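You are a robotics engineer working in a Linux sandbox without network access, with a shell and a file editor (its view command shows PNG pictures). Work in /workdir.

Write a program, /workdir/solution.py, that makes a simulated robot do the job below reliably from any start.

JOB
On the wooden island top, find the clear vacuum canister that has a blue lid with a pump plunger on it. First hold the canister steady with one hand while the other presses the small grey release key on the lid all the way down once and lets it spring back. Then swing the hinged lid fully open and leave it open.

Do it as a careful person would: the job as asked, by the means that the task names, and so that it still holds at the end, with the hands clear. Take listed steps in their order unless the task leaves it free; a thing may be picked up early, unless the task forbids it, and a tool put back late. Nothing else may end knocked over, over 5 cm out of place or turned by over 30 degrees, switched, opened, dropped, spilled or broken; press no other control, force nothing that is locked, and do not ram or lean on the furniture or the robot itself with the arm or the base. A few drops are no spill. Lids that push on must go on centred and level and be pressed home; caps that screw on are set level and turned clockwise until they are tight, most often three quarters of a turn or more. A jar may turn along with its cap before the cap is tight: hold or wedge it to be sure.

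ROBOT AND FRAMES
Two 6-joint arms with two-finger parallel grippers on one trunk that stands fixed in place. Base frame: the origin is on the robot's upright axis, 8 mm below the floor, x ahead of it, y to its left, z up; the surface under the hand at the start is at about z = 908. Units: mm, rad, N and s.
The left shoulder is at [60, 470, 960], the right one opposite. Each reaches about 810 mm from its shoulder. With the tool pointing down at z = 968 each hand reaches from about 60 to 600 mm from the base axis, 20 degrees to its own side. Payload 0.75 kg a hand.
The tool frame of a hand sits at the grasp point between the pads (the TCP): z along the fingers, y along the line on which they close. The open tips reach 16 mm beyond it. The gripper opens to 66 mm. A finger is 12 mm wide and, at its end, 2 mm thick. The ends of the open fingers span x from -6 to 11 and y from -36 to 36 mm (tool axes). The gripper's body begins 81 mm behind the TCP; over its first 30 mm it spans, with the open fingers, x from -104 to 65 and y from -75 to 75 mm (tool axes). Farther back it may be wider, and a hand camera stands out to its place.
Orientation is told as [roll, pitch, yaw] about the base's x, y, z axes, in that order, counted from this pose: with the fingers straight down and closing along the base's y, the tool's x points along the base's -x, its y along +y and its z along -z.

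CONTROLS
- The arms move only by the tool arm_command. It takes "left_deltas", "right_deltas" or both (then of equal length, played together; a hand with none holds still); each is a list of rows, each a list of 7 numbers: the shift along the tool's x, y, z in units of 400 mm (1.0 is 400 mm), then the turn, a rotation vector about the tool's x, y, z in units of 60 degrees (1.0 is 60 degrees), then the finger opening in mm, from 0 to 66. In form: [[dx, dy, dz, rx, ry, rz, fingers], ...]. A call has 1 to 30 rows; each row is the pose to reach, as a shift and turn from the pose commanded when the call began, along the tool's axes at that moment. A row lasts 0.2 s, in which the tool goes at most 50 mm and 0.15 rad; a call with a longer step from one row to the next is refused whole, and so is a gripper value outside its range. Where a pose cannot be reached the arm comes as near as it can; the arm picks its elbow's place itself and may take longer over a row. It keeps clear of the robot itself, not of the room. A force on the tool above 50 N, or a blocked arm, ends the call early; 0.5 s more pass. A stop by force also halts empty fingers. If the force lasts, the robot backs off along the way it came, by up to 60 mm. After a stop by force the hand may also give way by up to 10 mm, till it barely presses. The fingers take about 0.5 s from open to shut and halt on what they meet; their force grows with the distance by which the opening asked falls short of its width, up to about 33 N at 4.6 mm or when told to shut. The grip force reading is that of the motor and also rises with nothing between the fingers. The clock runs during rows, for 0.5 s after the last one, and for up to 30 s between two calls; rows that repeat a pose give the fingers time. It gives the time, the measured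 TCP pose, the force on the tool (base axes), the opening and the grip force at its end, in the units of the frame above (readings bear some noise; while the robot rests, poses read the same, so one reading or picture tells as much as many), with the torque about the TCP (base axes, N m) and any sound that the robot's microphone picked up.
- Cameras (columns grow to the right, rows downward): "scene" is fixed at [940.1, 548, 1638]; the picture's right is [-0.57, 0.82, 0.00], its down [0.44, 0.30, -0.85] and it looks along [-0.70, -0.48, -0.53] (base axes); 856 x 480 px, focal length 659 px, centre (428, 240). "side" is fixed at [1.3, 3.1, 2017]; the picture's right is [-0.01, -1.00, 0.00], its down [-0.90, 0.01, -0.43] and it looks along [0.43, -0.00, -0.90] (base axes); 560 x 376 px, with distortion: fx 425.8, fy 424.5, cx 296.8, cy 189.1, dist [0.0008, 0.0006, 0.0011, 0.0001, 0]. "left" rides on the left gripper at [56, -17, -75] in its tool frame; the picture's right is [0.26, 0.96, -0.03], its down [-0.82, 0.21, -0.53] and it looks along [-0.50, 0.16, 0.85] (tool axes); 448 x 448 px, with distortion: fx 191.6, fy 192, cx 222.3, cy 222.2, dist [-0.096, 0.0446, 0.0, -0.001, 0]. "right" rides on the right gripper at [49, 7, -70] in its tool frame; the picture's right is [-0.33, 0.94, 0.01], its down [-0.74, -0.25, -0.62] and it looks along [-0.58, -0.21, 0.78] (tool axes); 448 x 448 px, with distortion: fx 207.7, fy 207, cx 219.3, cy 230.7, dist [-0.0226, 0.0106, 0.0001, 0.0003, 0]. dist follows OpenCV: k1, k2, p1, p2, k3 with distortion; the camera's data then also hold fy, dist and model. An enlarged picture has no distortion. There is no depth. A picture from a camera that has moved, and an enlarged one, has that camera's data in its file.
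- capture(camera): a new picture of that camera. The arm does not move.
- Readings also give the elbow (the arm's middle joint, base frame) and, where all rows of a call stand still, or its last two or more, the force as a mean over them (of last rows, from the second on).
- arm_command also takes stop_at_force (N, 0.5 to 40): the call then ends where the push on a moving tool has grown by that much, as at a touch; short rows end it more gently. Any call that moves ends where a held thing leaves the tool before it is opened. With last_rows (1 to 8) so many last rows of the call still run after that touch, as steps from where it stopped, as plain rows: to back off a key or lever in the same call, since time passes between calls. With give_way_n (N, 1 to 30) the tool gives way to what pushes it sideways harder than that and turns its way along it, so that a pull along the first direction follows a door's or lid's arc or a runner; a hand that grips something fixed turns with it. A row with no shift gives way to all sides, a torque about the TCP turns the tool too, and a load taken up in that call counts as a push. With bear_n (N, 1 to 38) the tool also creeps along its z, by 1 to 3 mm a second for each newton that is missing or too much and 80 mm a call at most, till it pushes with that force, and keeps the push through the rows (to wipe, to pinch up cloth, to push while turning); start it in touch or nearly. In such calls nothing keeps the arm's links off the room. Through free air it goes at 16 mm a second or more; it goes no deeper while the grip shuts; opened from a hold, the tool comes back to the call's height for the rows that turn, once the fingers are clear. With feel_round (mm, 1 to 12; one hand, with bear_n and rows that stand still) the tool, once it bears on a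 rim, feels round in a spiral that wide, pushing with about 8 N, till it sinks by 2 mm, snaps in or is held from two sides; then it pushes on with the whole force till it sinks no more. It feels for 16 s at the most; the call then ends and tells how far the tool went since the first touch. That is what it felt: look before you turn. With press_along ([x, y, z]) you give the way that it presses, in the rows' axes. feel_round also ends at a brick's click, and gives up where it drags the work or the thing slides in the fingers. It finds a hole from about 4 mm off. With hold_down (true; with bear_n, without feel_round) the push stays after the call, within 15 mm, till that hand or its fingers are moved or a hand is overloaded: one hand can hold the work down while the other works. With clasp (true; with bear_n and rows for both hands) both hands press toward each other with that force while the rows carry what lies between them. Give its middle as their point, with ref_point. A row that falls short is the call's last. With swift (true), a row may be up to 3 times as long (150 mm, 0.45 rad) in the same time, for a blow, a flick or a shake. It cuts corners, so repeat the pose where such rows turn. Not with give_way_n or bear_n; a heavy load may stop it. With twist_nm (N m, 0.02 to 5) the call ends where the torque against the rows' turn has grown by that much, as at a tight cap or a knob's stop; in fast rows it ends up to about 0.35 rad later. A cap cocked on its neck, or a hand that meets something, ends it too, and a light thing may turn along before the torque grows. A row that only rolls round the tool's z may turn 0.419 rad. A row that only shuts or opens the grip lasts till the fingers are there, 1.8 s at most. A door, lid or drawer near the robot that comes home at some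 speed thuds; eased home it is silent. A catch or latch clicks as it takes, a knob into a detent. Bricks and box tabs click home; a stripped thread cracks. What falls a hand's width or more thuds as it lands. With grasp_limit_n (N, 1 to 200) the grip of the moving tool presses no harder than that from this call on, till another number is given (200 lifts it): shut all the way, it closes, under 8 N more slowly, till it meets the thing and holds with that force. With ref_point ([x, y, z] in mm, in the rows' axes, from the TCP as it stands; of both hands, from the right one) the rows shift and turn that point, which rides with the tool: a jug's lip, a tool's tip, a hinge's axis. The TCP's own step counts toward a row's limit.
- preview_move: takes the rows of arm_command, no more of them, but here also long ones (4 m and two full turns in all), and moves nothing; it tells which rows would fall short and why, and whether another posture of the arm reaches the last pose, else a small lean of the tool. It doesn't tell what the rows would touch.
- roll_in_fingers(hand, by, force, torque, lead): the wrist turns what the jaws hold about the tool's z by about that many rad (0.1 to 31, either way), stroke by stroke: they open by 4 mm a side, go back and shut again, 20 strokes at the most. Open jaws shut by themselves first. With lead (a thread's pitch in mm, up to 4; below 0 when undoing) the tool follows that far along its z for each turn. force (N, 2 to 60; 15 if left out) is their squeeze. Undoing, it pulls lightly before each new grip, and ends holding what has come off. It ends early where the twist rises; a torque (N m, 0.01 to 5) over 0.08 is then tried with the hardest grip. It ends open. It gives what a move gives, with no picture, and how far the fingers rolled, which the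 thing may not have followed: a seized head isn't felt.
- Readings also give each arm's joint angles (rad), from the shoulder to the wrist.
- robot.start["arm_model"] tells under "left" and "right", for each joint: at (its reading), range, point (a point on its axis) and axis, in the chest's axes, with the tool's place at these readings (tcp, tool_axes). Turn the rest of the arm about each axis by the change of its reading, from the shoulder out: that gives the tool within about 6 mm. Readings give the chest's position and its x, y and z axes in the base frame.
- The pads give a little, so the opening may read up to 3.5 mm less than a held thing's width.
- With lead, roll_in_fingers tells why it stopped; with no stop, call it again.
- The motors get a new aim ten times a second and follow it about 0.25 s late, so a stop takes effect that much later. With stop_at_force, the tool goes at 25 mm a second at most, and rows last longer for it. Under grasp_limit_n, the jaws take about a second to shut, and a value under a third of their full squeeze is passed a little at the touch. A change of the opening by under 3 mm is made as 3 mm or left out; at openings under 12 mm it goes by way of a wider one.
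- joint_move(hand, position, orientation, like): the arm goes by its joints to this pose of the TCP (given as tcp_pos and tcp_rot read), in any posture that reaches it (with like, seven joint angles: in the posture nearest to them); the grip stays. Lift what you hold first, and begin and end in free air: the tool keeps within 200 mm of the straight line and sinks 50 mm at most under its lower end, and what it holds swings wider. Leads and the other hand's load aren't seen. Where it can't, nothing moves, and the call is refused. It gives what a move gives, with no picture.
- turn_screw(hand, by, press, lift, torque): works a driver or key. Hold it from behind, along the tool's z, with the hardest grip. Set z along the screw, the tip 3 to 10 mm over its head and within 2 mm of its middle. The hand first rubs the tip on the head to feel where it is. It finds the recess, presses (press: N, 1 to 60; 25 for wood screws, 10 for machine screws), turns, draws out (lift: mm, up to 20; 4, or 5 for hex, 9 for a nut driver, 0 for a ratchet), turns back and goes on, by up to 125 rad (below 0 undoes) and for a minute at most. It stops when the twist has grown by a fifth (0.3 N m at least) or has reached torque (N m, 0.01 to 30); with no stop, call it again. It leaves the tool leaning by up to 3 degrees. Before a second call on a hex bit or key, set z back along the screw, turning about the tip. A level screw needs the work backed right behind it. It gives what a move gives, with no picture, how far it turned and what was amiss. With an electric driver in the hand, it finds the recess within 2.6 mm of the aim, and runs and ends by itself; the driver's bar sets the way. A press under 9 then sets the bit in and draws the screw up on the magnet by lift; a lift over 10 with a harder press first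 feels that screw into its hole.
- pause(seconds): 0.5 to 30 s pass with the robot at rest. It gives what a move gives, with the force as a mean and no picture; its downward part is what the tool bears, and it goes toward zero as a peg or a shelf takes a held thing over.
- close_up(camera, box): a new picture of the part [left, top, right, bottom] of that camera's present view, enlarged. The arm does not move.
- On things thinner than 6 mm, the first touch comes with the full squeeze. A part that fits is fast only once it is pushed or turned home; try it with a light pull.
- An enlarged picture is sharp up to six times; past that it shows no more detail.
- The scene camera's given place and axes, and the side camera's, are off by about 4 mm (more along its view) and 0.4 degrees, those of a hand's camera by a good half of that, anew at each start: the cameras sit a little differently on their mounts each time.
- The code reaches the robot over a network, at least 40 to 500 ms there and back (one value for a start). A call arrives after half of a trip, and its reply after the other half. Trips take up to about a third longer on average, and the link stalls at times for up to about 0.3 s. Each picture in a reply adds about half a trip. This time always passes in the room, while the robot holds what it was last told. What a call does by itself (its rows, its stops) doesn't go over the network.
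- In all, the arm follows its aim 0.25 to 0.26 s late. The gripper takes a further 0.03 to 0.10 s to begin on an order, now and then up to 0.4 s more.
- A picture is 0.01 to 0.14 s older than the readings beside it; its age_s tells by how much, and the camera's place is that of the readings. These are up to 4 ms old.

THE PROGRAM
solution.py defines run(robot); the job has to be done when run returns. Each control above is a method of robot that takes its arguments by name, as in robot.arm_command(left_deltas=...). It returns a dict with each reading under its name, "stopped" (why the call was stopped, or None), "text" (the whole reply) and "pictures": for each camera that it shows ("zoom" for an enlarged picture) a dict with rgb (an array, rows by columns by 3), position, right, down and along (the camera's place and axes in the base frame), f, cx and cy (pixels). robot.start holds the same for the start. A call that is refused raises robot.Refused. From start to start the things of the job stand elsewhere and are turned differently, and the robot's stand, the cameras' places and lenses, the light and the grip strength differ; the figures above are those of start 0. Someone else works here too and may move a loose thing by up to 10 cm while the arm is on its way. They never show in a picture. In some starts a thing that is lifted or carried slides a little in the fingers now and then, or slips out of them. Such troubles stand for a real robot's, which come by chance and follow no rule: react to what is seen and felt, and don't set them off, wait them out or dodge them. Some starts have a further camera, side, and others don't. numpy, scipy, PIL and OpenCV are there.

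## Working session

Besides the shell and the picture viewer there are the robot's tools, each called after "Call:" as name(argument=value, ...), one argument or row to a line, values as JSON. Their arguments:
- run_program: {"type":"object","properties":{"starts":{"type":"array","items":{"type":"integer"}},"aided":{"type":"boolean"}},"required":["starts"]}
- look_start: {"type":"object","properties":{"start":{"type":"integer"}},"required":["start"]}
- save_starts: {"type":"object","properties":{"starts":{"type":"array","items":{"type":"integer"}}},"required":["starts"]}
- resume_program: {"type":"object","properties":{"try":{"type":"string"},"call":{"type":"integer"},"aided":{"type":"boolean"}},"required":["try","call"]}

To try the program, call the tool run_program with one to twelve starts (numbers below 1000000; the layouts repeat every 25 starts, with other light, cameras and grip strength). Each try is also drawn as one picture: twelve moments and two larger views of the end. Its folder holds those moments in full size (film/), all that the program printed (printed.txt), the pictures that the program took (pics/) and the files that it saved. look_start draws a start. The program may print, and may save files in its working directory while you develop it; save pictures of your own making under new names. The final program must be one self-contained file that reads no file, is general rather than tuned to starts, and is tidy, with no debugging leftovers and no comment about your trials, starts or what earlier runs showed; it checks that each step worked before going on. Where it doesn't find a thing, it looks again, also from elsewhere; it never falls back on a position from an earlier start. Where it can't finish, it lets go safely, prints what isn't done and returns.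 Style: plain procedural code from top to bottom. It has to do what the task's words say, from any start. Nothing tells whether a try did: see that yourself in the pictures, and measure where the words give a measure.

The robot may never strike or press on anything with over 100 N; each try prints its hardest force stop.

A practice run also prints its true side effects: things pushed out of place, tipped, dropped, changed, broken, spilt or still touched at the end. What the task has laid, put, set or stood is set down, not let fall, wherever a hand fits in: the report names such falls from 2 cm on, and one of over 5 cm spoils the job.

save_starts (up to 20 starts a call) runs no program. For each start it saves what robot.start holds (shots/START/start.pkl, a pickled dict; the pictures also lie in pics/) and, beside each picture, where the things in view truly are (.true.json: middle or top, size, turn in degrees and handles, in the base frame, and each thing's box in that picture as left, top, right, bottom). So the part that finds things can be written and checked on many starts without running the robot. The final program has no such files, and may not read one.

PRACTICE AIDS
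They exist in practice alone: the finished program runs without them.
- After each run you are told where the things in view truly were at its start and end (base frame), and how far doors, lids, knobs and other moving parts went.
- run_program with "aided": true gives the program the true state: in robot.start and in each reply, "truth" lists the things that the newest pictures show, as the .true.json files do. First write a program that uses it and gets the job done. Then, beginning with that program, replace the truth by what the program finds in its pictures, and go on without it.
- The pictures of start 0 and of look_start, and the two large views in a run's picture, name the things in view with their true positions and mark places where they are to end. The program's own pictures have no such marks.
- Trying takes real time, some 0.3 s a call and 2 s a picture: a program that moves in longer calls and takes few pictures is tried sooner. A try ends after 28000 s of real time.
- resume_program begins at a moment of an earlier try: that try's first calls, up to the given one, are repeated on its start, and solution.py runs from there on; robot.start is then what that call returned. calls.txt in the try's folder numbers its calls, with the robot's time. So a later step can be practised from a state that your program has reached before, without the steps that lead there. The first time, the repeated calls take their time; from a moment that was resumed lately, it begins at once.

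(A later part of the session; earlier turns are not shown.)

View /workdir/pics/h.png

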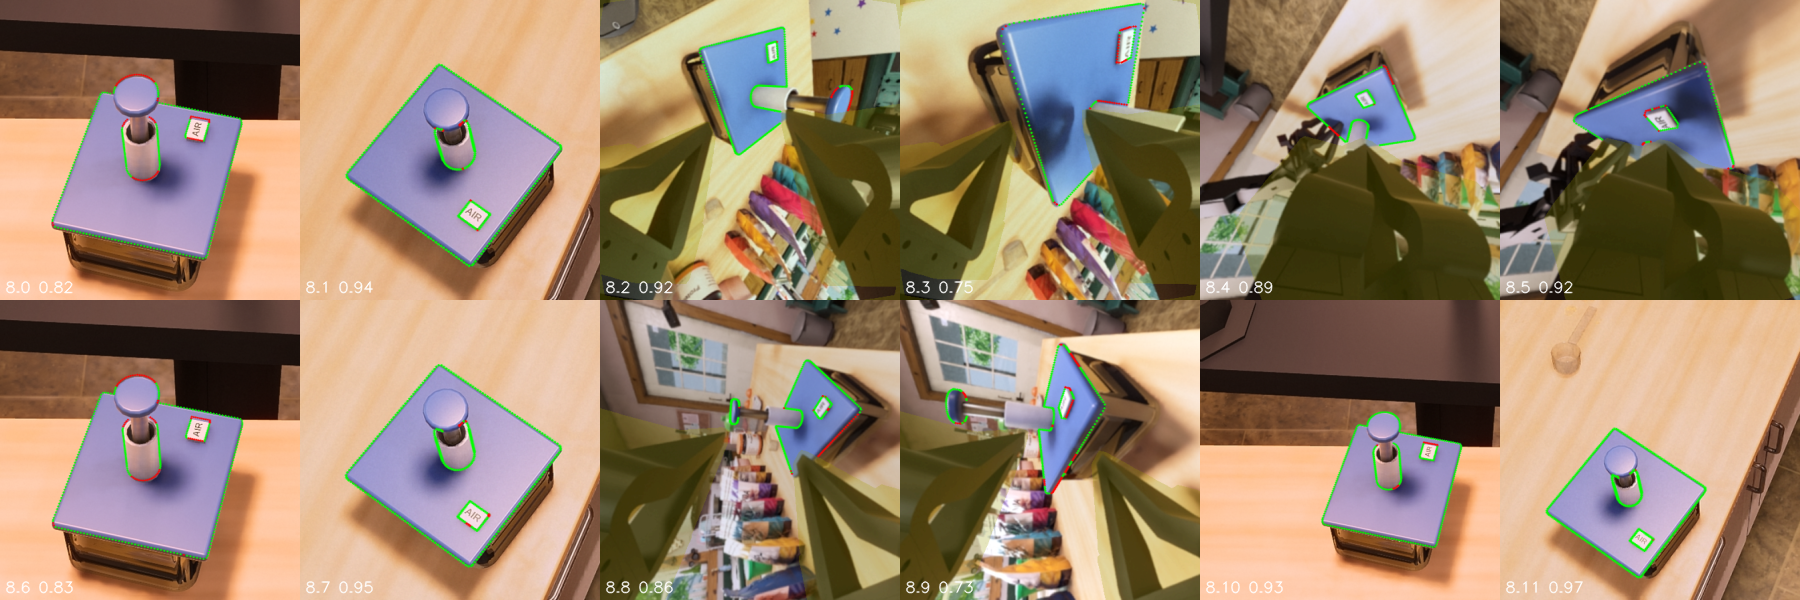

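```bash
cd /workdir && wc -l dev/main.py dev/trace.py && cat dev/main.py
```

```text
  597 dev/main.py
   53 dev/trace.py
  650 total
"""Hold the vacuum canister, press its release key once, then swing its lid fully open.

Lengths are in mm, angles in degrees and poses are 4 x 4 matrices. The canister's frame sits
under its middle on the table: x along the hinge, y toward the hinge, z up.
"""
from itertools import product

import cv2
import numpy as np
from numpy.linalg import inv, norm
from scipy.spatial.transform import Rotation

HANDS = ('left', 'right')
UPPER_ARM, FOREARM, WRIST_TO_TCP = 305.8, 300, 199.7
FINGERS_DOWN = np.diag([-1., 1., -1.])
TIP_X, TIP_Z, TIP_HALF_WIDTH = 3.5, 16, 5

TABLE_ABOUT = 905
LID_BOTTOM, LID_TOP, WALL_Y, LIP_Y = 80, 92, -65, -79
HINGE_AT = (0, 66.5, 86)
KEY_TOP = (50, -40, 97.5)
FULLY_OPEN = 100

HOLD_OPENING, LIFT_OPENING = 56, 60
OTHER, BLUE, HIDDEN = 0, 1, 2


# ---------------------------------------------------------------- geometry

def pose(rotation, position):
    matrix = np.eye(4)
    matrix[:3, :3], matrix[:3, 3] = rotation, position
    return matrix


def shift(x, y, z):
    return pose(np.eye(3), (x, y, z))


def turn(axes, angles):
    return pose(Rotation.from_euler(axes, angles, degrees=True).as_matrix(), 0)


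def apply(matrix, points):
    return np.asarray(points, float) @ matrix[:3, :3].T + matrix[:3, 3]


def turn_between(a, b):
    return Rotation.from_matrix(a[:3, :3].T @ b[:3, :3]).as_rotvec(degrees=True)


def swung(angle):
    """The lid's pose in the canister's frame when it is open by this angle."""
    return shift(*HINGE_AT) @ turn('x', -angle) @ inv(shift(*HINGE_AT))


def lattice(xs, ys, zs):
    return np.array(list(product(xs, ys, zs)), float)


def drum(radius, heights):
    return np.array([[radius * np.cos(a), radius * np.sin(a), z] for a in np.arange(24) * np.pi / 12 for z in heights])


def rounded(points, radius):
    ball = lattice(*[np.linspace(-1, 1, 5)] * 3)
    ball = ball[np.abs(ball).max(1) == 1]
    return (points[:, None] + radius * ball / norm(ball, axis=1, keepdims=True)).reshape(-1, 3)


LID_PARTS = {
    'plate': (rounded(lattice((-71, 71), (-75, 61), (84, 88)), 4), BLUE),
    'key': (lattice((39, 61), (-49, -31), (93, 97.3)), OTHER),
    'barrel': (drum(15.7, (92, 152)), OTHER),
    'rod': (drum(8, (152, 200)), HIDDEN),
    'knob': (np.vstack([drum(19, (202.5, 207.5)), drum(17, (200, 210))]), BLUE),
}

# Finger roots, rail, the two camera housings and the wrist, in the tool frame.
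HAND_BODY = np.vstack([
    lattice((-27, 0, 31), np.linspace(-54, 54, 7), (-50,)),
    lattice((-26, -4, 18), np.linspace(-75, 75, 9), (-72, -97)),
    lattice((45, 66), (-26, 0, 26), (-66, -90)),
    lattice((-110, -85, -60), (-22, 0, 22), (-95, -135)),
    lattice((-35, -8, 20), (-26, 0, 26), np.linspace(-110, -210, 5)),
])


# ---------------------------------------------------------------- pictures

def prepare(picture):
    """The picture as an ideal pinhole view, with maps of its absolute and relative blueness."""
    view = dict(picture)
    rgb = picture['rgb']
    view['seen'] = np.ones(rgb.shape[:2], np.uint8)
    if picture.get('dist') is not None:
        f, cx, cy = picture['f'], picture['cx'], picture['cy']
        lens = np.array([[f, 0, cx], [0, picture.get('fy', f), cy], [0, 0, 1]])
        ideal = np.array([[f, 0, cx], [0, f, cy], [0, 0, 1]])
        maps = cv2.initUndistortRectifyMap(lens, np.float64(picture['dist']), None, ideal, rgb.shape[1::-1], cv2.CV_32F)
        rgb = cv2.remap(rgb, *maps, cv2.INTER_LINEAR, borderMode=cv2.BORDER_REPLICATE)
        view['seen'] = cv2.remap(view['seen'], *maps, cv2.INTER_NEAREST)
    red, green, blue = cv2.split(cv2.GaussianBlur(np.float32(rgb), (0, 0), 0.8))
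    view['rgb'] = rgb
    view['tint'] = blue - 0.7 * red - 0.3 * green
    view['hue'] = view['tint'] / (blue + 25)
    return view


def blue_mask(view, level):
    return np.clip((view['hue'] - float(level)) / 0.08 + 0.5, 0, 1)


def project(view, points):
    rays = np.asarray(points) - view['position']
    depth = np.maximum(rays @ view['along'], 3)
    return np.stack([view['cx'] + view['f'] * (rays @ view['right']) / depth,
                     view['cy'] + view['f'] * (rays @ view['down']) / depth], -1)


def sample(image, pixels, how=cv2.INTER_LINEAR, outside=0):
    grid = np.float32(pixels).reshape(len(pixels), -1, 2)
    return cv2.remap(image, grid, None, how, borderValue=outside).reshape(pixels.shape[:-1])


def paint(image, pixels, value):
    cv2.fillPoly(image, [np.int32(np.clip(pixels, -8000, 8000) * 8)], value, shift=3)


def outline(eye, cloud, spacing=2.5):
    """Evenly spaced points round the silhouette of a convex cloud."""
    rays = cloud - eye
    axes = np.linalg.svd(rays.mean(0)[None])[2]
    flat = rays @ axes[1:].T / np.maximum(np.abs(rays @ axes[0]), 1)[:, None]
    ring = cloud[cv2.convexHull(np.float32(flat * 1000), returnPoints=False)[:, 0]]
    ring = np.vstack([ring, ring[0]])
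    along = np.r_[0, np.cumsum(norm(np.diff(ring, axis=0), axis=1))]
    stops = np.arange(0, along[-1], spacing)
    return np.column_stack([np.interp(stops, along, column) for column in ring.T])


def hide_fingers(view, tool, opening):
    """Mark the part of a hand's own picture that its fingers cover."""
    inner = opening / 2
    blade = np.vstack([lattice((-4, 10), (inner - 2, inner + 4), (18,)),
                       lattice((-25, 25), (inner, inner + 26), (-38,))])
    root = lattice((-27, 33), (inner, inner + 28), (-38, -62))
    for side, cloud in product((-1, 1), (blade, root)):
        paint(view['seen'], project(view, outline(view['position'], apply(tool, cloud * [1, side, 1]))), 0)


def expect(view, lid):
    """How the lid would look at this pose: where it is blue, and points and outward normals on that area's border."""
    eye = apply(inv(lid), view['position'])
    names = sorted(LID_PARTS, key=lambda name: -norm(LID_PARTS[name][0].mean(0) - eye))
    names.remove('plate')
    names.insert(0 if eye[2] > LID_TOP else len(names), 'plate')
    labels = np.zeros(view['seen'].shape, np.uint8)
    points, normals = [], []
    for name in names:
        cloud, label = LID_PARTS[name]
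        ring = outline(eye, cloud, 3 if name == 'plate' else 2)
        pixels = project(view, apply(lid, ring))
        paint(labels, pixels, label)
        tangent = np.roll(pixels, -1, 0) - np.roll(pixels, 1, 0)
        points.append(ring)
        normals.append(tangent[:, ::-1] * [1, -1] / (norm(tangent, axis=1, keepdims=True) + 1e-9))
    labels[view['seen'] == 0] = HIDDEN
    points, normals = np.vstack(points), np.vstack(normals)
    pixels = project(view, apply(lid, points))
    before, after = (sample(labels, pixels + d * normals, cv2.INTER_NEAREST, HIDDEN).astype(int) for d in (-2, 2))
    border = before + after == BLUE
    return labels == BLUE, points[border], (normals * (before - after)[:, None])[border]


def border_offsets(view, image, least_drop, pixels, normals, reach):
    """How far along each normal the blue really ends, and whether it does so clearly."""
    half = max(2, reach // 3)
    steps = np.arange(-reach - half, reach + half + 1)
    lines = pixels[:, None] + steps[None, :, None] * normals[:, None]
    drop = cv2.filter2D(sample(image, lines), -1, np.r_[np.ones(half), 0, -np.ones(half)][None] / half)
    drop *= cv2.erode(sample(view['seen'], lines, cv2.INTER_NEAREST), np.ones((1, 2 * half + 1)))
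    drop = drop[:, half:-half]
    best = np.argmax(drop[:, 1:-1] * (1 - 0.4 * (steps[half + 1:-half - 1] / reach) ** 2), 1) + 1
    low, top, high = (drop[np.arange(len(best)), best + d] for d in (-1, 0, 1))
    fraction = np.clip((high - low) / np.maximum(2 * (2 * top - low - high), 1e-6), -1, 1)
    return best - reach + fraction, (top > least_drop) & (low > 0) & (high > 0)


def nudge(centre, amounts):
    return centre @ pose(Rotation.from_rotvec(amounts[3:], degrees=True).as_matrix(), amounts[:3]) @ inv(centre)


def fit_lid(view, guess, centre, spread):
    """Shift and turn the guess about a centre, by about the spread, till its blue borders lie on the picture's.

    Gives the pose and the share of the borders that match.
    """
    area, points, _ = expect(view, guess)
    if len(points) < 40:
        return guess, 0
    blue = blue_mask(view, np.clip(0.45 * np.percentile(view['hue'][area], 65) - 0.02, 0, 0.2))
    amounts = np.zeros(6)
    for reach in (40, 30, 20, 14, 9, 6, 4, 4, 4):
        lid = nudge(centre, amounts) @ guess
        area, points, normals = expect(view, lid)
        if len(points) < 40:
            return guess, 0
        pixels = project(view, apply(lid, points))
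        image, least_drop = (blue, 0.3) if reach > 6 else (view['tint'], 6)
        offsets, clear = border_offsets(view, image, least_drop, pixels, normals, reach)
        moved = [project(view, apply(nudge(centre, amounts + d) @ guess, points)) for d in np.eye(6) * 0.01]
        slopes = ((moved - pixels) * normals).sum(2).T / 0.01
        firmness = (0.8 * reach / np.array(spread)) ** 2
        step = np.zeros(6)
        for width in np.geomspace(reach, reach / 6, 8):
            weighted = slopes.T * clear / (1 + ((offsets - slopes @ step) / width) ** 2) ** 2
            step = np.linalg.solve(weighted @ slopes + np.diag(firmness), weighted @ offsets - firmness * amounts)
        amounts += step
    slack = np.clip(view['f'] / norm(apply(lid, points) - view['position'], axis=1), 1.3, 3)
    matching = np.mean(clear & (np.abs(offsets - slopes @ step) < slack))
    return nudge(centre, amounts) @ guess, matching * min(1, blue[area].mean() / 0.7)


def blue_squares(view):
    """The likeliest poses of a lid-sized blue square over the work top."""
    cell = 5
    grid = np.stack(np.meshgrid(np.arange(150, 850, cell), np.arange(-550, 550, cell), [TABLE_ABOUT + LID_TOP]), -1)
    grid = grid[:, :, 0]
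    plan = sample((blue_mask(view, 0) + blue_mask(view, 0.14)) * view['seen'] / 2, project(view, grid))
    across, ahead = np.mgrid[-135:136:cell, -135:136:cell]
    yaws = np.arange(0, 90, 7.5)
    matches = []
    for c, s in zip(np.cos(np.radians(yaws)), np.sin(np.radians(yaws))):
        size = np.maximum(np.abs(c * ahead + s * across), np.abs(c * across - s * ahead))
        inside, around = size < 73, (size > 78) & (size < 98)
        matches.append(cv2.filter2D(plan, -1, inside / inside.sum() - around / around.sum()))
    match, yaw = np.max(matches, 0), yaws[np.argmax(matches, 0)]
    squares = []
    while len(squares) < 3 and match.max() > 0.25:
        best = np.unravel_index(match.argmax(), match.shape)
        squares.append(shift(*grid[best][:2], TABLE_ABOUT) @ turn('z', yaw[best]))
        match[norm(grid - grid[best], axis=2) < 120] = 0
    return squares


# ---------------------------------------------------------------- looking

def look(rig, camera):
    view = prepare(rig['robot'].capture(camera=camera)['pictures'][camera])
    if camera in HANDS:
        hide_fingers(view, reading(rig, camera), rig['now'][camera + '_opening'])
    return view


def look_closely(rig, camera, point, radius):
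    """An enlarged view from a fixed camera of what lies round a point."""
    whole = rig['robot'].start['pictures'][camera]
    size = np.array(whole['rgb'].shape[1::-1])
    half = np.minimum(whole['f'] * radius / norm(point - whole['position']) * size / size[1], size / 2)
    middle = np.clip(project(whole, point), half, size - half)
    box = [int(edge) for edge in (*(middle - half), *(middle + half))]
    return prepare(rig['robot'].close_up(camera=camera, box=box)['pictures']['zoom'])


def search(rig, camera):
    """The shut canister's pose as one camera sees it, and how well it matches."""
    whole = look(rig, camera)
    best = (None, 0)
    for square in blue_squares(whole):
        if camera in HANDS:
            view, spread = whole, (30, 30, 30, 5, 5, 10)
        else:
            view, spread = look_closely(rig, camera, apply(square, (0, 0, 115)), 140), (20, 20, 20, 0.4, 0.4, 10)
        fits = [fit_lid(view, square @ turn('z', quarter) @ shift(0, 7, 0), square @ shift(0, 0, LID_TOP), spread)
                for quarter in (0, 90, 180, 270)]
        best = max(fits + [best], key=lambda fit: fit[1])
        if best[1] > 0.6:
            break
    return best


def upright(lid):
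    """The pose of the canister standing level under a lid, and the lid's opening angle."""
    canister = shift(*apply(lid, HINGE_AT)) @ turn('z', np.degrees(np.arctan2(lid[1, 0], lid[0, 0])))
    return canister @ inv(shift(*HINGE_AT)), -turn_between(canister, lid)[0]


def spot(rig, cameras):
    """The shut canister's pose from whichever of these cameras sees it best, or None."""
    lid, match = max((search(rig, camera) for camera in cameras), key=lambda fit: fit[1])
    return upright(lid)[0] if match > 0.6 else None


def sight(rig, hand, lid):
    """Learn from a hand's own picture of the lid how far the hand truly is from its reading."""
    seen, match = fit_lid(look(rig, hand), reading(rig, hand) @ inv(actual(rig, hand)) @ lid,
                          reading(rig, hand), (8, 8, 8, 4, 4, 4))
    if match > 0.5:
        rig['error'][hand] = inv(reading(rig, hand)) @ lid @ inv(seen) @ reading(rig, hand)
    return match > 0.5


def measure_lid(rig, canister, angles):
    """The canister's pose and the lid's angle by the fixed cameras, trying these angles first; None if unclear."""
    fits = []
    for camera in rig['fixed']:
        view = look_closely(rig, camera, apply(canister, (0, 60, 130)), 190)
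        fits += [fit_lid(view, canister @ swung(angle), canister @ shift(*HINGE_AT), (15, 15, 10, 15, 0.4, 6))
                 for angle in angles]
    lid, match = max(fits, key=lambda fit: fit[1])
    return upright(lid) if match > 0.5 else None


# ---------------------------------------------------------------- arm kinematics

def forearm_frame(waist, radius, height):
    """The forearm's frame at the wrist, seen from the shoulder, with the elbow up."""
    span = np.hypot(radius, height)
    spread = np.arccos(np.clip((span ** 2 + FOREARM ** 2 - UPPER_ARM ** 2) / (2 * span * FOREARM), -1, 1))
    dip = np.degrees(spread - np.arctan2(height, radius))
    return turn('z', waist) @ shift(radius, 0, height) @ turn('y', 90 + dip)


def posture(rig, hand, tool):
    """Waist angle, the wrist's radius and height, forearm roll, wrist bend and tool spin for a tool pose."""
    x, y, height = apply(tool, (0, 0, -WRIST_TO_TCP)) - rig['shoulder'][hand]
    arm = np.degrees(np.arctan2(y, x)), np.hypot(x, y), height
    wrist = forearm_frame(*arm)[:3, :3].T @ tool[:3, :3]
    angles = (np.arctan2(wrist[1, 2], wrist[0, 2]), np.arccos(np.clip(wrist[2, 2], -1, 1)),
              np.arctan2(wrist[2, 1], -wrist[2, 0]))
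    return np.r_[arm, np.degrees(angles)]


def tool_at(rig, hand, joints):
    return shift(*rig['shoulder'][hand]) @ forearm_frame(*joints[:3]) @ turn('ZYZ', joints[3:]) @ shift(0, 0, WRIST_TO_TCP)


def reading(rig, hand):
    rotation = Rotation.from_euler('xyz', rig['now'][hand + '_tcp_rot']).as_matrix()
    return pose(rotation @ FINGERS_DOWN, rig['now'][hand + '_tcp_pos'])


def actual(rig, hand):
    return reading(rig, hand) @ rig['error'][hand]


# ---------------------------------------------------------------- planning

def over(value, easy, limit):
    """A cost that begins past the easy value, is 1 at the limit and soars beyond it."""
    share = max(0, (value - easy) / (limit - easy))
    return share ** 2 + 30 * max(0, share - 1)


def box_distance(points, low, high):
    outside = np.maximum(low - points, points - high)
    return norm(np.maximum(outside, 0), axis=1) + np.minimum(outside.max(1), 0)


def awkwardness(rig, hand, canister, tool, angle=0):
    """The cost of a tool pose in the canister's frame: joint limits, a straight wrist and tight spots."""
    _, radius, height, roll, bend, spin = posture(rig, hand, canister @ tool)
    body = apply(tool, HAND_BODY)
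    by_lid = apply(inv(swung(angle)), body)
    room = min(body[:, 2].min() - 8,
               box_distance(body, (-75, WALL_Y, 0), (75, 65, LID_BOTTOM)).min(),
               box_distance(by_lid, (-75, LIP_Y, LID_BOTTOM), (75, 65, LID_TOP)).min(),
               box_distance(by_lid, (-17, -17, LID_TOP), (17, 17, 210)).min())
    beyond = apply(canister, body)[:, 0].max() - canister[0, 3]
    return (over(np.hypot(radius, height), 520, 590) + over(bend, 38, 17) + over(bend, 70, 112)
            + over(abs(roll), 70, 150) + over(abs(spin), 100, 155) + over(room, 30, 12) + over(beyond, 0, 170))


def blindness(rig, hand, tool):
    """The share of the lid's landmarks that the hand's camera misses from a tool pose in the canister's frame."""
    view, mount = rig['eyes'][hand]
    marks = np.vstack([lattice((-75, 0, 75), (LIP_Y, 0, 65), (LID_TOP,)), KEY_TOP, (0, 0, 205)])
    return 1 - sample(view['seen'], project(view, apply(mount @ inv(tool), marks)), cv2.INTER_NEAREST).mean()


def stand_off(tool):
    return shift(0, 0, 45) @ tool @ shift(0, 0, -65)


def astride(slope, lean, flip, opening):
    """A tool pose with the lower fingertip at the origin, pointing along y, the jaws square to an edge along x."""
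    return (turn('x', -90 - slope) @ turn('y', lean) @ shift(0, -opening / 2, 0) @ turn('z', flip)
            @ shift(-TIP_X, 0, -TIP_Z))


def hold_poses():
    """Poses with one fingertip on the lid and the other just off the canister's wall, each with its own cost."""
    for (side, wall), along, slope, lean, flip in product(((180, 65), (90, 75), (-90, 75)), (-42, -20, 20, 42),
                                                          (35, 45, 55), range(-45, 46, 15), (0, 180)):
        height = LID_TOP - HOLD_OPENING * np.cos(np.radians(slope))
        tool = turn('z', side) @ shift(along, -wall - 7, height) @ astride(slope, lean, flip, HOLD_OPENING)
        to_key = norm(apply(tool, (0, 0, TIP_Z))[:2] - KEY_TOP[:2])
        yield over(abs(lean), 0, 60) + over(abs(slope - 50), 0, 30) + over(to_key, 100, 60), tool


def press_poses():
    """Poses with the lowest corner of the shut fingertips on the middle of the key, each with its own cost."""
    for heading, dip, spin in product(range(0, 360, 15), (45, 55, 65, 75), range(-90, 91, 30)):
        tool = turn('ZYZ', (heading, 90 + dip, spin))
        corner = TIP_X + TIP_HALF_WIDTH * np.clip(-tool[2, 0] / 0.2, -1, 1)
        yield over(dip, 75, 40), shift(*KEY_TOP) @ tool @ shift(-corner, 0, -TIP_Z)


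def ranked(rig, hand, canister, poses):
    """The poses that suit a hand best, cheapest first."""
    rough = sorted(((cost + awkwardness(rig, hand, canister, tool), tool) for cost, tool in poses), key=lambda c: c[0])
    return sorted(((cost + awkwardness(rig, hand, canister, stand_off(tool))
                    + 2 * blindness(rig, hand, stand_off(tool)) + blindness(rig, hand, shift(0, 0, 15) @ tool), tool)
                   for cost, tool in rough[:50]), key=lambda c: c[0])[:15]


def plan_hold_and_press(rig, canister):
    """Which hand holds and which presses, and their tool poses in the canister's frame."""
    plans = []
    for holder, presser in (HANDS, HANDS[::-1]):
        for (hold_cost, hold), (press_cost, press) in product(ranked(rig, holder, canister, hold_poses()),
                                                              ranked(rig, presser, canister, press_poses())):
            swept = np.vstack([apply(press, HAND_BODY), apply(stand_off(press), HAND_BODY)])
            gap = norm(swept[:, None] - apply(hold, HAND_BODY), axis=2).min()
            plans.append((hold_cost + press_cost + over(gap, 90, 50), holder, hold, presser, press))
    return min(plans, key=lambda plan: plan[0])


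def lift_pose(way, angle):
    """The tool pose in the canister's frame at which the lower finger carries the lid's lip at this angle."""
    along, slope, lean, flip, levelling, swivel = way
    share = np.clip(angle / FULLY_OPEN, 0, 1)
    tucked = (WALL_Y - LIP_Y - 1.5 - TIP_HALF_WIDTH * abs(np.sin(np.radians(lean)))) / np.cos(np.radians(slope))
    depth = np.interp(angle, (30, 70), (tucked, 26))
    slope -= levelling * share
    lip = apply(swung(angle), (along, LIP_Y, LID_BOTTOM))
    tip = lip + apply(turn('x', -max(slope, angle)), (0, depth, 0))
    return shift(*tip) @ astride(slope, lean + swivel * share, flip, LIFT_OPENING)


def plan_lift(rig, canister):
    """Which hand opens the lid, and the way it does so."""
    plans = []
    for hand, along, slope, lean, flip in product(HANDS, (-45, 0, 45), (15, 25, 35), range(-60, 61, 15), (0, 180)):
        first = lift_pose((along, slope, lean, flip, 0, 0), 0)
        cost = (over(abs(lean), 10, 65) + over(slope, 20, 40) + over(abs(along), 0, 90)
                + awkwardness(rig, hand, canister, shift(0, -15, -14) @ first))
        if cost < 10:
            cost += awkwardness(rig, hand, canister, stand_off(first)) + 3 * blindness(rig, hand, stand_off(first))
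        plans.append((cost, hand, (along, slope, lean, flip)))
    whole = []
    for (cost, hand, way), levelling, swivel in product(sorted(plans)[:30], (-15, 0, 15), (-20, 0, 20)):
        way = (*way, levelling, swivel)
        swing = max(awkwardness(rig, hand, canister, lift_pose(way, angle), angle) for angle in (25, 50, 75, 106))
        whole.append((cost + 2 * swing + over(abs(swivel) + abs(levelling), 0, 70), hand, way))
    return min(whole)


# ---------------------------------------------------------------- moving

def send(rig, hand, steps, **options):
    """One arm call. The steps are poses relative to the tool's present one."""
    rows = [[*map(float, step[:3, 3] / 400), *map(float, turn_between(np.eye(4), step) / 60), rig['opening'][hand]]
            for step in steps]
    rig['now'] = rig['robot'].arm_command(**{hand + '_deltas': rows}, **options)


def follow(rig, hand, waypoints, stride=30):
    """Take the tool through true poses, in straight lines."""
    path = [reading(rig, hand)]
    for waypoint in waypoints:
        start, goal = path[-1], waypoint @ inv(rig['error'][hand])
        travel, twist = goal[:3, 3] - start[:3, 3], turn_between(start, goal)
        count = int(max(norm(travel) / stride, norm(twist) / 7.5)) + 1
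        path += [pose(start[:3, :3] @ Rotation.from_rotvec(twist * share, degrees=True).as_matrix(),
                      start[:3, 3] + travel * share) for share in np.arange(1, count + 1) / count]
    for first in range(0, len(path) - 1, 30):
        send(rig, hand, [inv(path[first]) @ step for step in path[first + 1:first + 31]])


def settle(rig, hand, goal, tolerance=2):
    """Go to a true pose and correct for the soft joints till the tool is there."""
    for _ in range(6):
        if norm(goal[:3, 3] - actual(rig, hand)[:3, 3]) < tolerance:
            break
        follow(rig, hand, [goal], stride=15)


def swing_arm(rig, hand, goal):
    """Go to a far pose joint by joint, turning at the waist while the arm is drawn in and high."""
    start, end = posture(rig, hand, actual(rig, hand)), posture(rig, hand, goal)
    inner, outer = sorted((start, end), key=lambda joints: joints[1])
    corner = np.r_[outer[0], 0.75 * inner[1:3] + 0.25 * outer[1:3], (inner[3:] + outer[3:]) / 2]
    legs = np.vstack([np.linspace(start, corner, 7)[1:], np.linspace(corner, end, 7)[1:]])
    follow(rig, hand, [tool_at(rig, hand, joints) for joints in legs], stride=40)


def sink(rig, hand, depth):
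    """Lower the tool's command by this much; gives how far the tool really went down."""
    before = reading(rig, hand)
    send(rig, hand, [inv(before) @ shift(0, 0, -depth * share) @ before for share in (0.5, 1)])
    return before[2, 3] - reading(rig, hand)[2, 3]


def come_near(rig, hand, canister, tool, near):
    """Bring a hand to a pose near the canister, correcting it by its own camera on the way."""
    swing_arm(rig, hand, canister @ stand_off(tool))
    settle(rig, hand, canister @ stand_off(tool), 8)
    for _ in range(2):
        if not sight(rig, hand, canister):
            return False
        settle(rig, hand, canister @ near)
    return True


def go_home(rig, hand):
    swing_arm(rig, hand, rig['home'][hand] @ rig['error'][hand])


# ---------------------------------------------------------------- the job

def take_hold(rig, hand, canister, tool):
    rig['opening'][hand] = HOLD_OPENING
    come_near(rig, hand, canister, tool, shift(0, 0, 12) @ tool)
    pressed = 0
    for _ in range(20):
        lag = 4 - sink(rig, hand, 4)
        if (inv(canister) @ actual(rig, hand))[2, 3] < tool[2, 3] + 5:
            pressed += lag
        if pressed > 10:
            break
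    rig['opening'][hand] = 0
    send(rig, hand, [np.eye(4)] * 8, grasp_limit_n=9)


def press_key(rig, hand, canister, tool):
    rig['opening'][hand] = 0
    come_near(rig, hand, canister, tool, shift(0, 0, 18) @ tool)
    settle(rig, hand, canister @ shift(0, 0, 6) @ tool)
    for _ in range(12):
        sink(rig, hand, 3)
        if 'click' in rig['now']['text']:
            break
    sink(rig, hand, 5)
    sink(rig, hand, -50)
    settle(rig, hand, canister @ stand_off(tool), 15)
    go_home(rig, hand)


def let_go(rig, hand):
    rig['opening'][hand] = 66
    send(rig, hand, [np.eye(4)] * 3, grasp_limit_n=200)
    sink(rig, hand, -50)
    follow(rig, hand, [stand_off(actual(rig, hand))])
    go_home(rig, hand)


def open_lid(rig, hand, canister, way):
    rig['opening'][hand] = LIFT_OPENING
    first = lift_pose(way, 0)
    come_near(rig, hand, canister, first, shift(0, -30, -5) @ first)
    settle(rig, hand, canister @ shift(0, -8, -14) @ first)
    settle(rig, hand, canister @ shift(0, 0, -8) @ first, 1.5)
    for angle in range(0, FULLY_OPEN + 5, 4):
        follow(rig, hand, [canister @ lift_pose(way, angle)], stride=8)
    settle(rig, hand, canister @ lift_pose(way, 85), 10)
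    follow(rig, hand, [stand_off(actual(rig, hand))])
    go_home(rig, hand)


def set_up(robot):
    """What the program keeps track of: the newest readings, and each hand's aim, error and fixed data."""
    start = robot.start
    rig = {'robot': robot, 'now': start,
           'fixed': [camera for camera in ('scene', 'side') if camera in start['pictures']],
           'opening': {hand: 66 for hand in HANDS}, 'error': {hand: np.eye(4) for hand in HANDS},
           'shoulder': {'left': np.array([60, 470, 960]), 'right': np.array([60, -470, 960])}, 'home': {}, 'eyes': {}}
    for hand in HANDS:
        rig['home'][hand] = reading(rig, hand)
        view = prepare(start['pictures'][hand])
        hide_fingers(view, reading(rig, hand), 30)
        rig['eyes'][hand] = view, reading(rig, hand)
    return rig


def run(robot):
    rig = set_up(robot)
    canister = spot(rig, rig['fixed'])
    _, holder, hold, presser, press = plan_hold_and_press(rig, canister)
    take_hold(rig, holder, canister, hold)
    press_key(rig, presser, canister, press)
    let_go(rig, holder)
    canister = spot(rig, rig['fixed'])
    _, lifter, way = plan_lift(rig, canister)
    open_lid(rig, lifter, canister, way)
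    print(measure_lid(rig, canister, (100, 85, 60, 30, 0))[1])
```

```bash
cd /workdir && cat dev/trace.py && cat dev/tplan.py && ls runs
```

```text
# ---- development tracing
import pickle, sys
np.set_printoptions(suppress=True, linewidth=250)
_L = []; _V = []; _S = {}
def _log(*a): _L.append(' '.join(map(str, a)))
_send = send
def send(rig, hand, steps, **o):
    try: return _send(rig, hand, steps, **o)
    finally:
        r = rig['now']; t = {x['name']: x for x in r.get('truth') or []}; c = t.get('vacuum canister', {})
        f = sys._getframe(1); names = []
        while f and f.f_code.co_name != 'run': names.append(f.f_code.co_name); f = f.f_back
        tips = ''
        if 'can' in _S:
            w = r[hand + '_opening'] / 2
            P = apply(inv(_S['can']) @ actual(rig, hand), [[TIP_X, w, 16], [TIP_X, -w, 16]]); P = P[np.argsort(P[:, 2])]
            tips = ' '.join(str(np.round(p, 1)) for p in (P if w > 2 else P[:1]))
        ex = {k: r[k] for k in r if not any(s in k for s in ('tcp_', 'ft_force', 'mean force', 'gripper_force', 'torque', 'opening', 'joint', 'elbow', 'chest', 'clock', 'text', 'truth', 'pictures')) and r[k]}
        _log(r['clock'], hand[0], '<'.join(n[:6] for n in names[:3]), len(steps), tips, 'F', np.round(r[hand + '_ft_force']).astype(int), 'op', r[hand + '_opening'], r[hand + '_gripper_force'],
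             *(['key', t.get('vacuum release key', {}).get('now'), 'lid', t.get('vacuum canister lid', {}).get('now'), c.get('centre'), c.get('yaw'), c.get('tilt')] if t else []), ex or '')
_fit = fit_lid
def fit_lid(view, guess, centre, spread):
    out = _fit(view, guess, centre, spread)
    if _V and _V[-1]['id'] is view:
        if out[1] > _V[-1]['score']: _V[-1].update(lid=out[0], score=out[1], guess=guess, centre=centre)
    else:
        if _V: _V[-1]['id'] = None
        _V.append(dict(id=view, view={k: v for k, v in view.items() if k not in ('tint', 'hue')}, lid=out[0], score=out[1], guess=guess, centre=centre, spread=spread, line=len(_L)))
    return out
_sight = sight
def sight(rig, hand, lid, *a):
    out = _sight(rig, hand, lid, *a); E = rig['error'][hand]
    _log('  sight', hand, out, round(_V[-1]['score'], 2), 'E', np.round(reading(rig, hand)[:3, :3] @ E[:3, 3], 1), np.round(turn_between(np.eye(4), E), 1))
    return out
def _wrap(name):
    f = globals()[name]
    def g(*a, **k):
        out = f(*a, **k)
        show = lambda o: (np.round(o[:3, 3], 1), round(float(np.degrees(np.arctan2(o[1, 0], o[0, 0]))), 1)) if getattr(o, 'shape', 0) == (4, 4) else round(float(o), 2) if isinstance(o, float) else o
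        _log('##', name, [show(o) for o in out] if isinstance(out, tuple) else show(out), [round(float(v['score']), 2) for v in _V[-2:]])
        if name.startswith('plan'): _S['can'] = a[1]
        return out
    globals()[name] = g
for _n in ('spot', 'plan_hold_and_press', 'plan_lift', 'measure_lid'): _wrap(_n)
_run = run
def run(robot):
    try: _run(robot)
    finally:
        open('trace.txt', 'w').write('\n'.join(_L) + '\n')
        if _V: _V[-1]['id'] = None
        pickle.dump(_V, open('fits.pkl', 'wb'))
import json,pickle,time,types,sys
exec(open('dev/main.py').read())
np.set_printoptions(suppress=True,linewidth=200)
I=lambda a:np.round(a).astype(int)
for i in range(25):
    s=pickle.load(open(f'shots/{i}/start.pkl','rb'))
    c=[t for t in json.load(open(f'shots/{i}/pics/000_side.true.json'))['things'] if t['name']=='vacuum canister'][0]
    rig=set_up(types.SimpleNamespace(start=s));C=shift(*(np.array(c['centre'])-[0,0,40]))@turn('z',c['yaw'])
    t=time.time();cost,ho,H,pr,P=plan_hold_and_press(rig,C);t1=time.time();cl,li,way=plan_lift(rig,C)
    d=lambda h,T:(lambda q:I([np.hypot(*q[1:3]),*q[3:],-np.degrees(np.arcsin(T[2,2]))]))(posture(rig,h,C@T))
    print(i,c['yaw'],round(cost,1),ho[0],I(H[:2,3]),d(ho,H),'P',d(pr,P),'| L',round(cl,1),li[0],way,d(li,lift_pose(way,0)),d(li,lift_pose(way,104)),round(t1-t,1),round(time.time()-t1,1))
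003_start2
003_start21
003_start3
003_start5
004_start0
004_start5
004_start8
005_start2
006_start0
007_start13
007_start17
007_start8
008_start8
```

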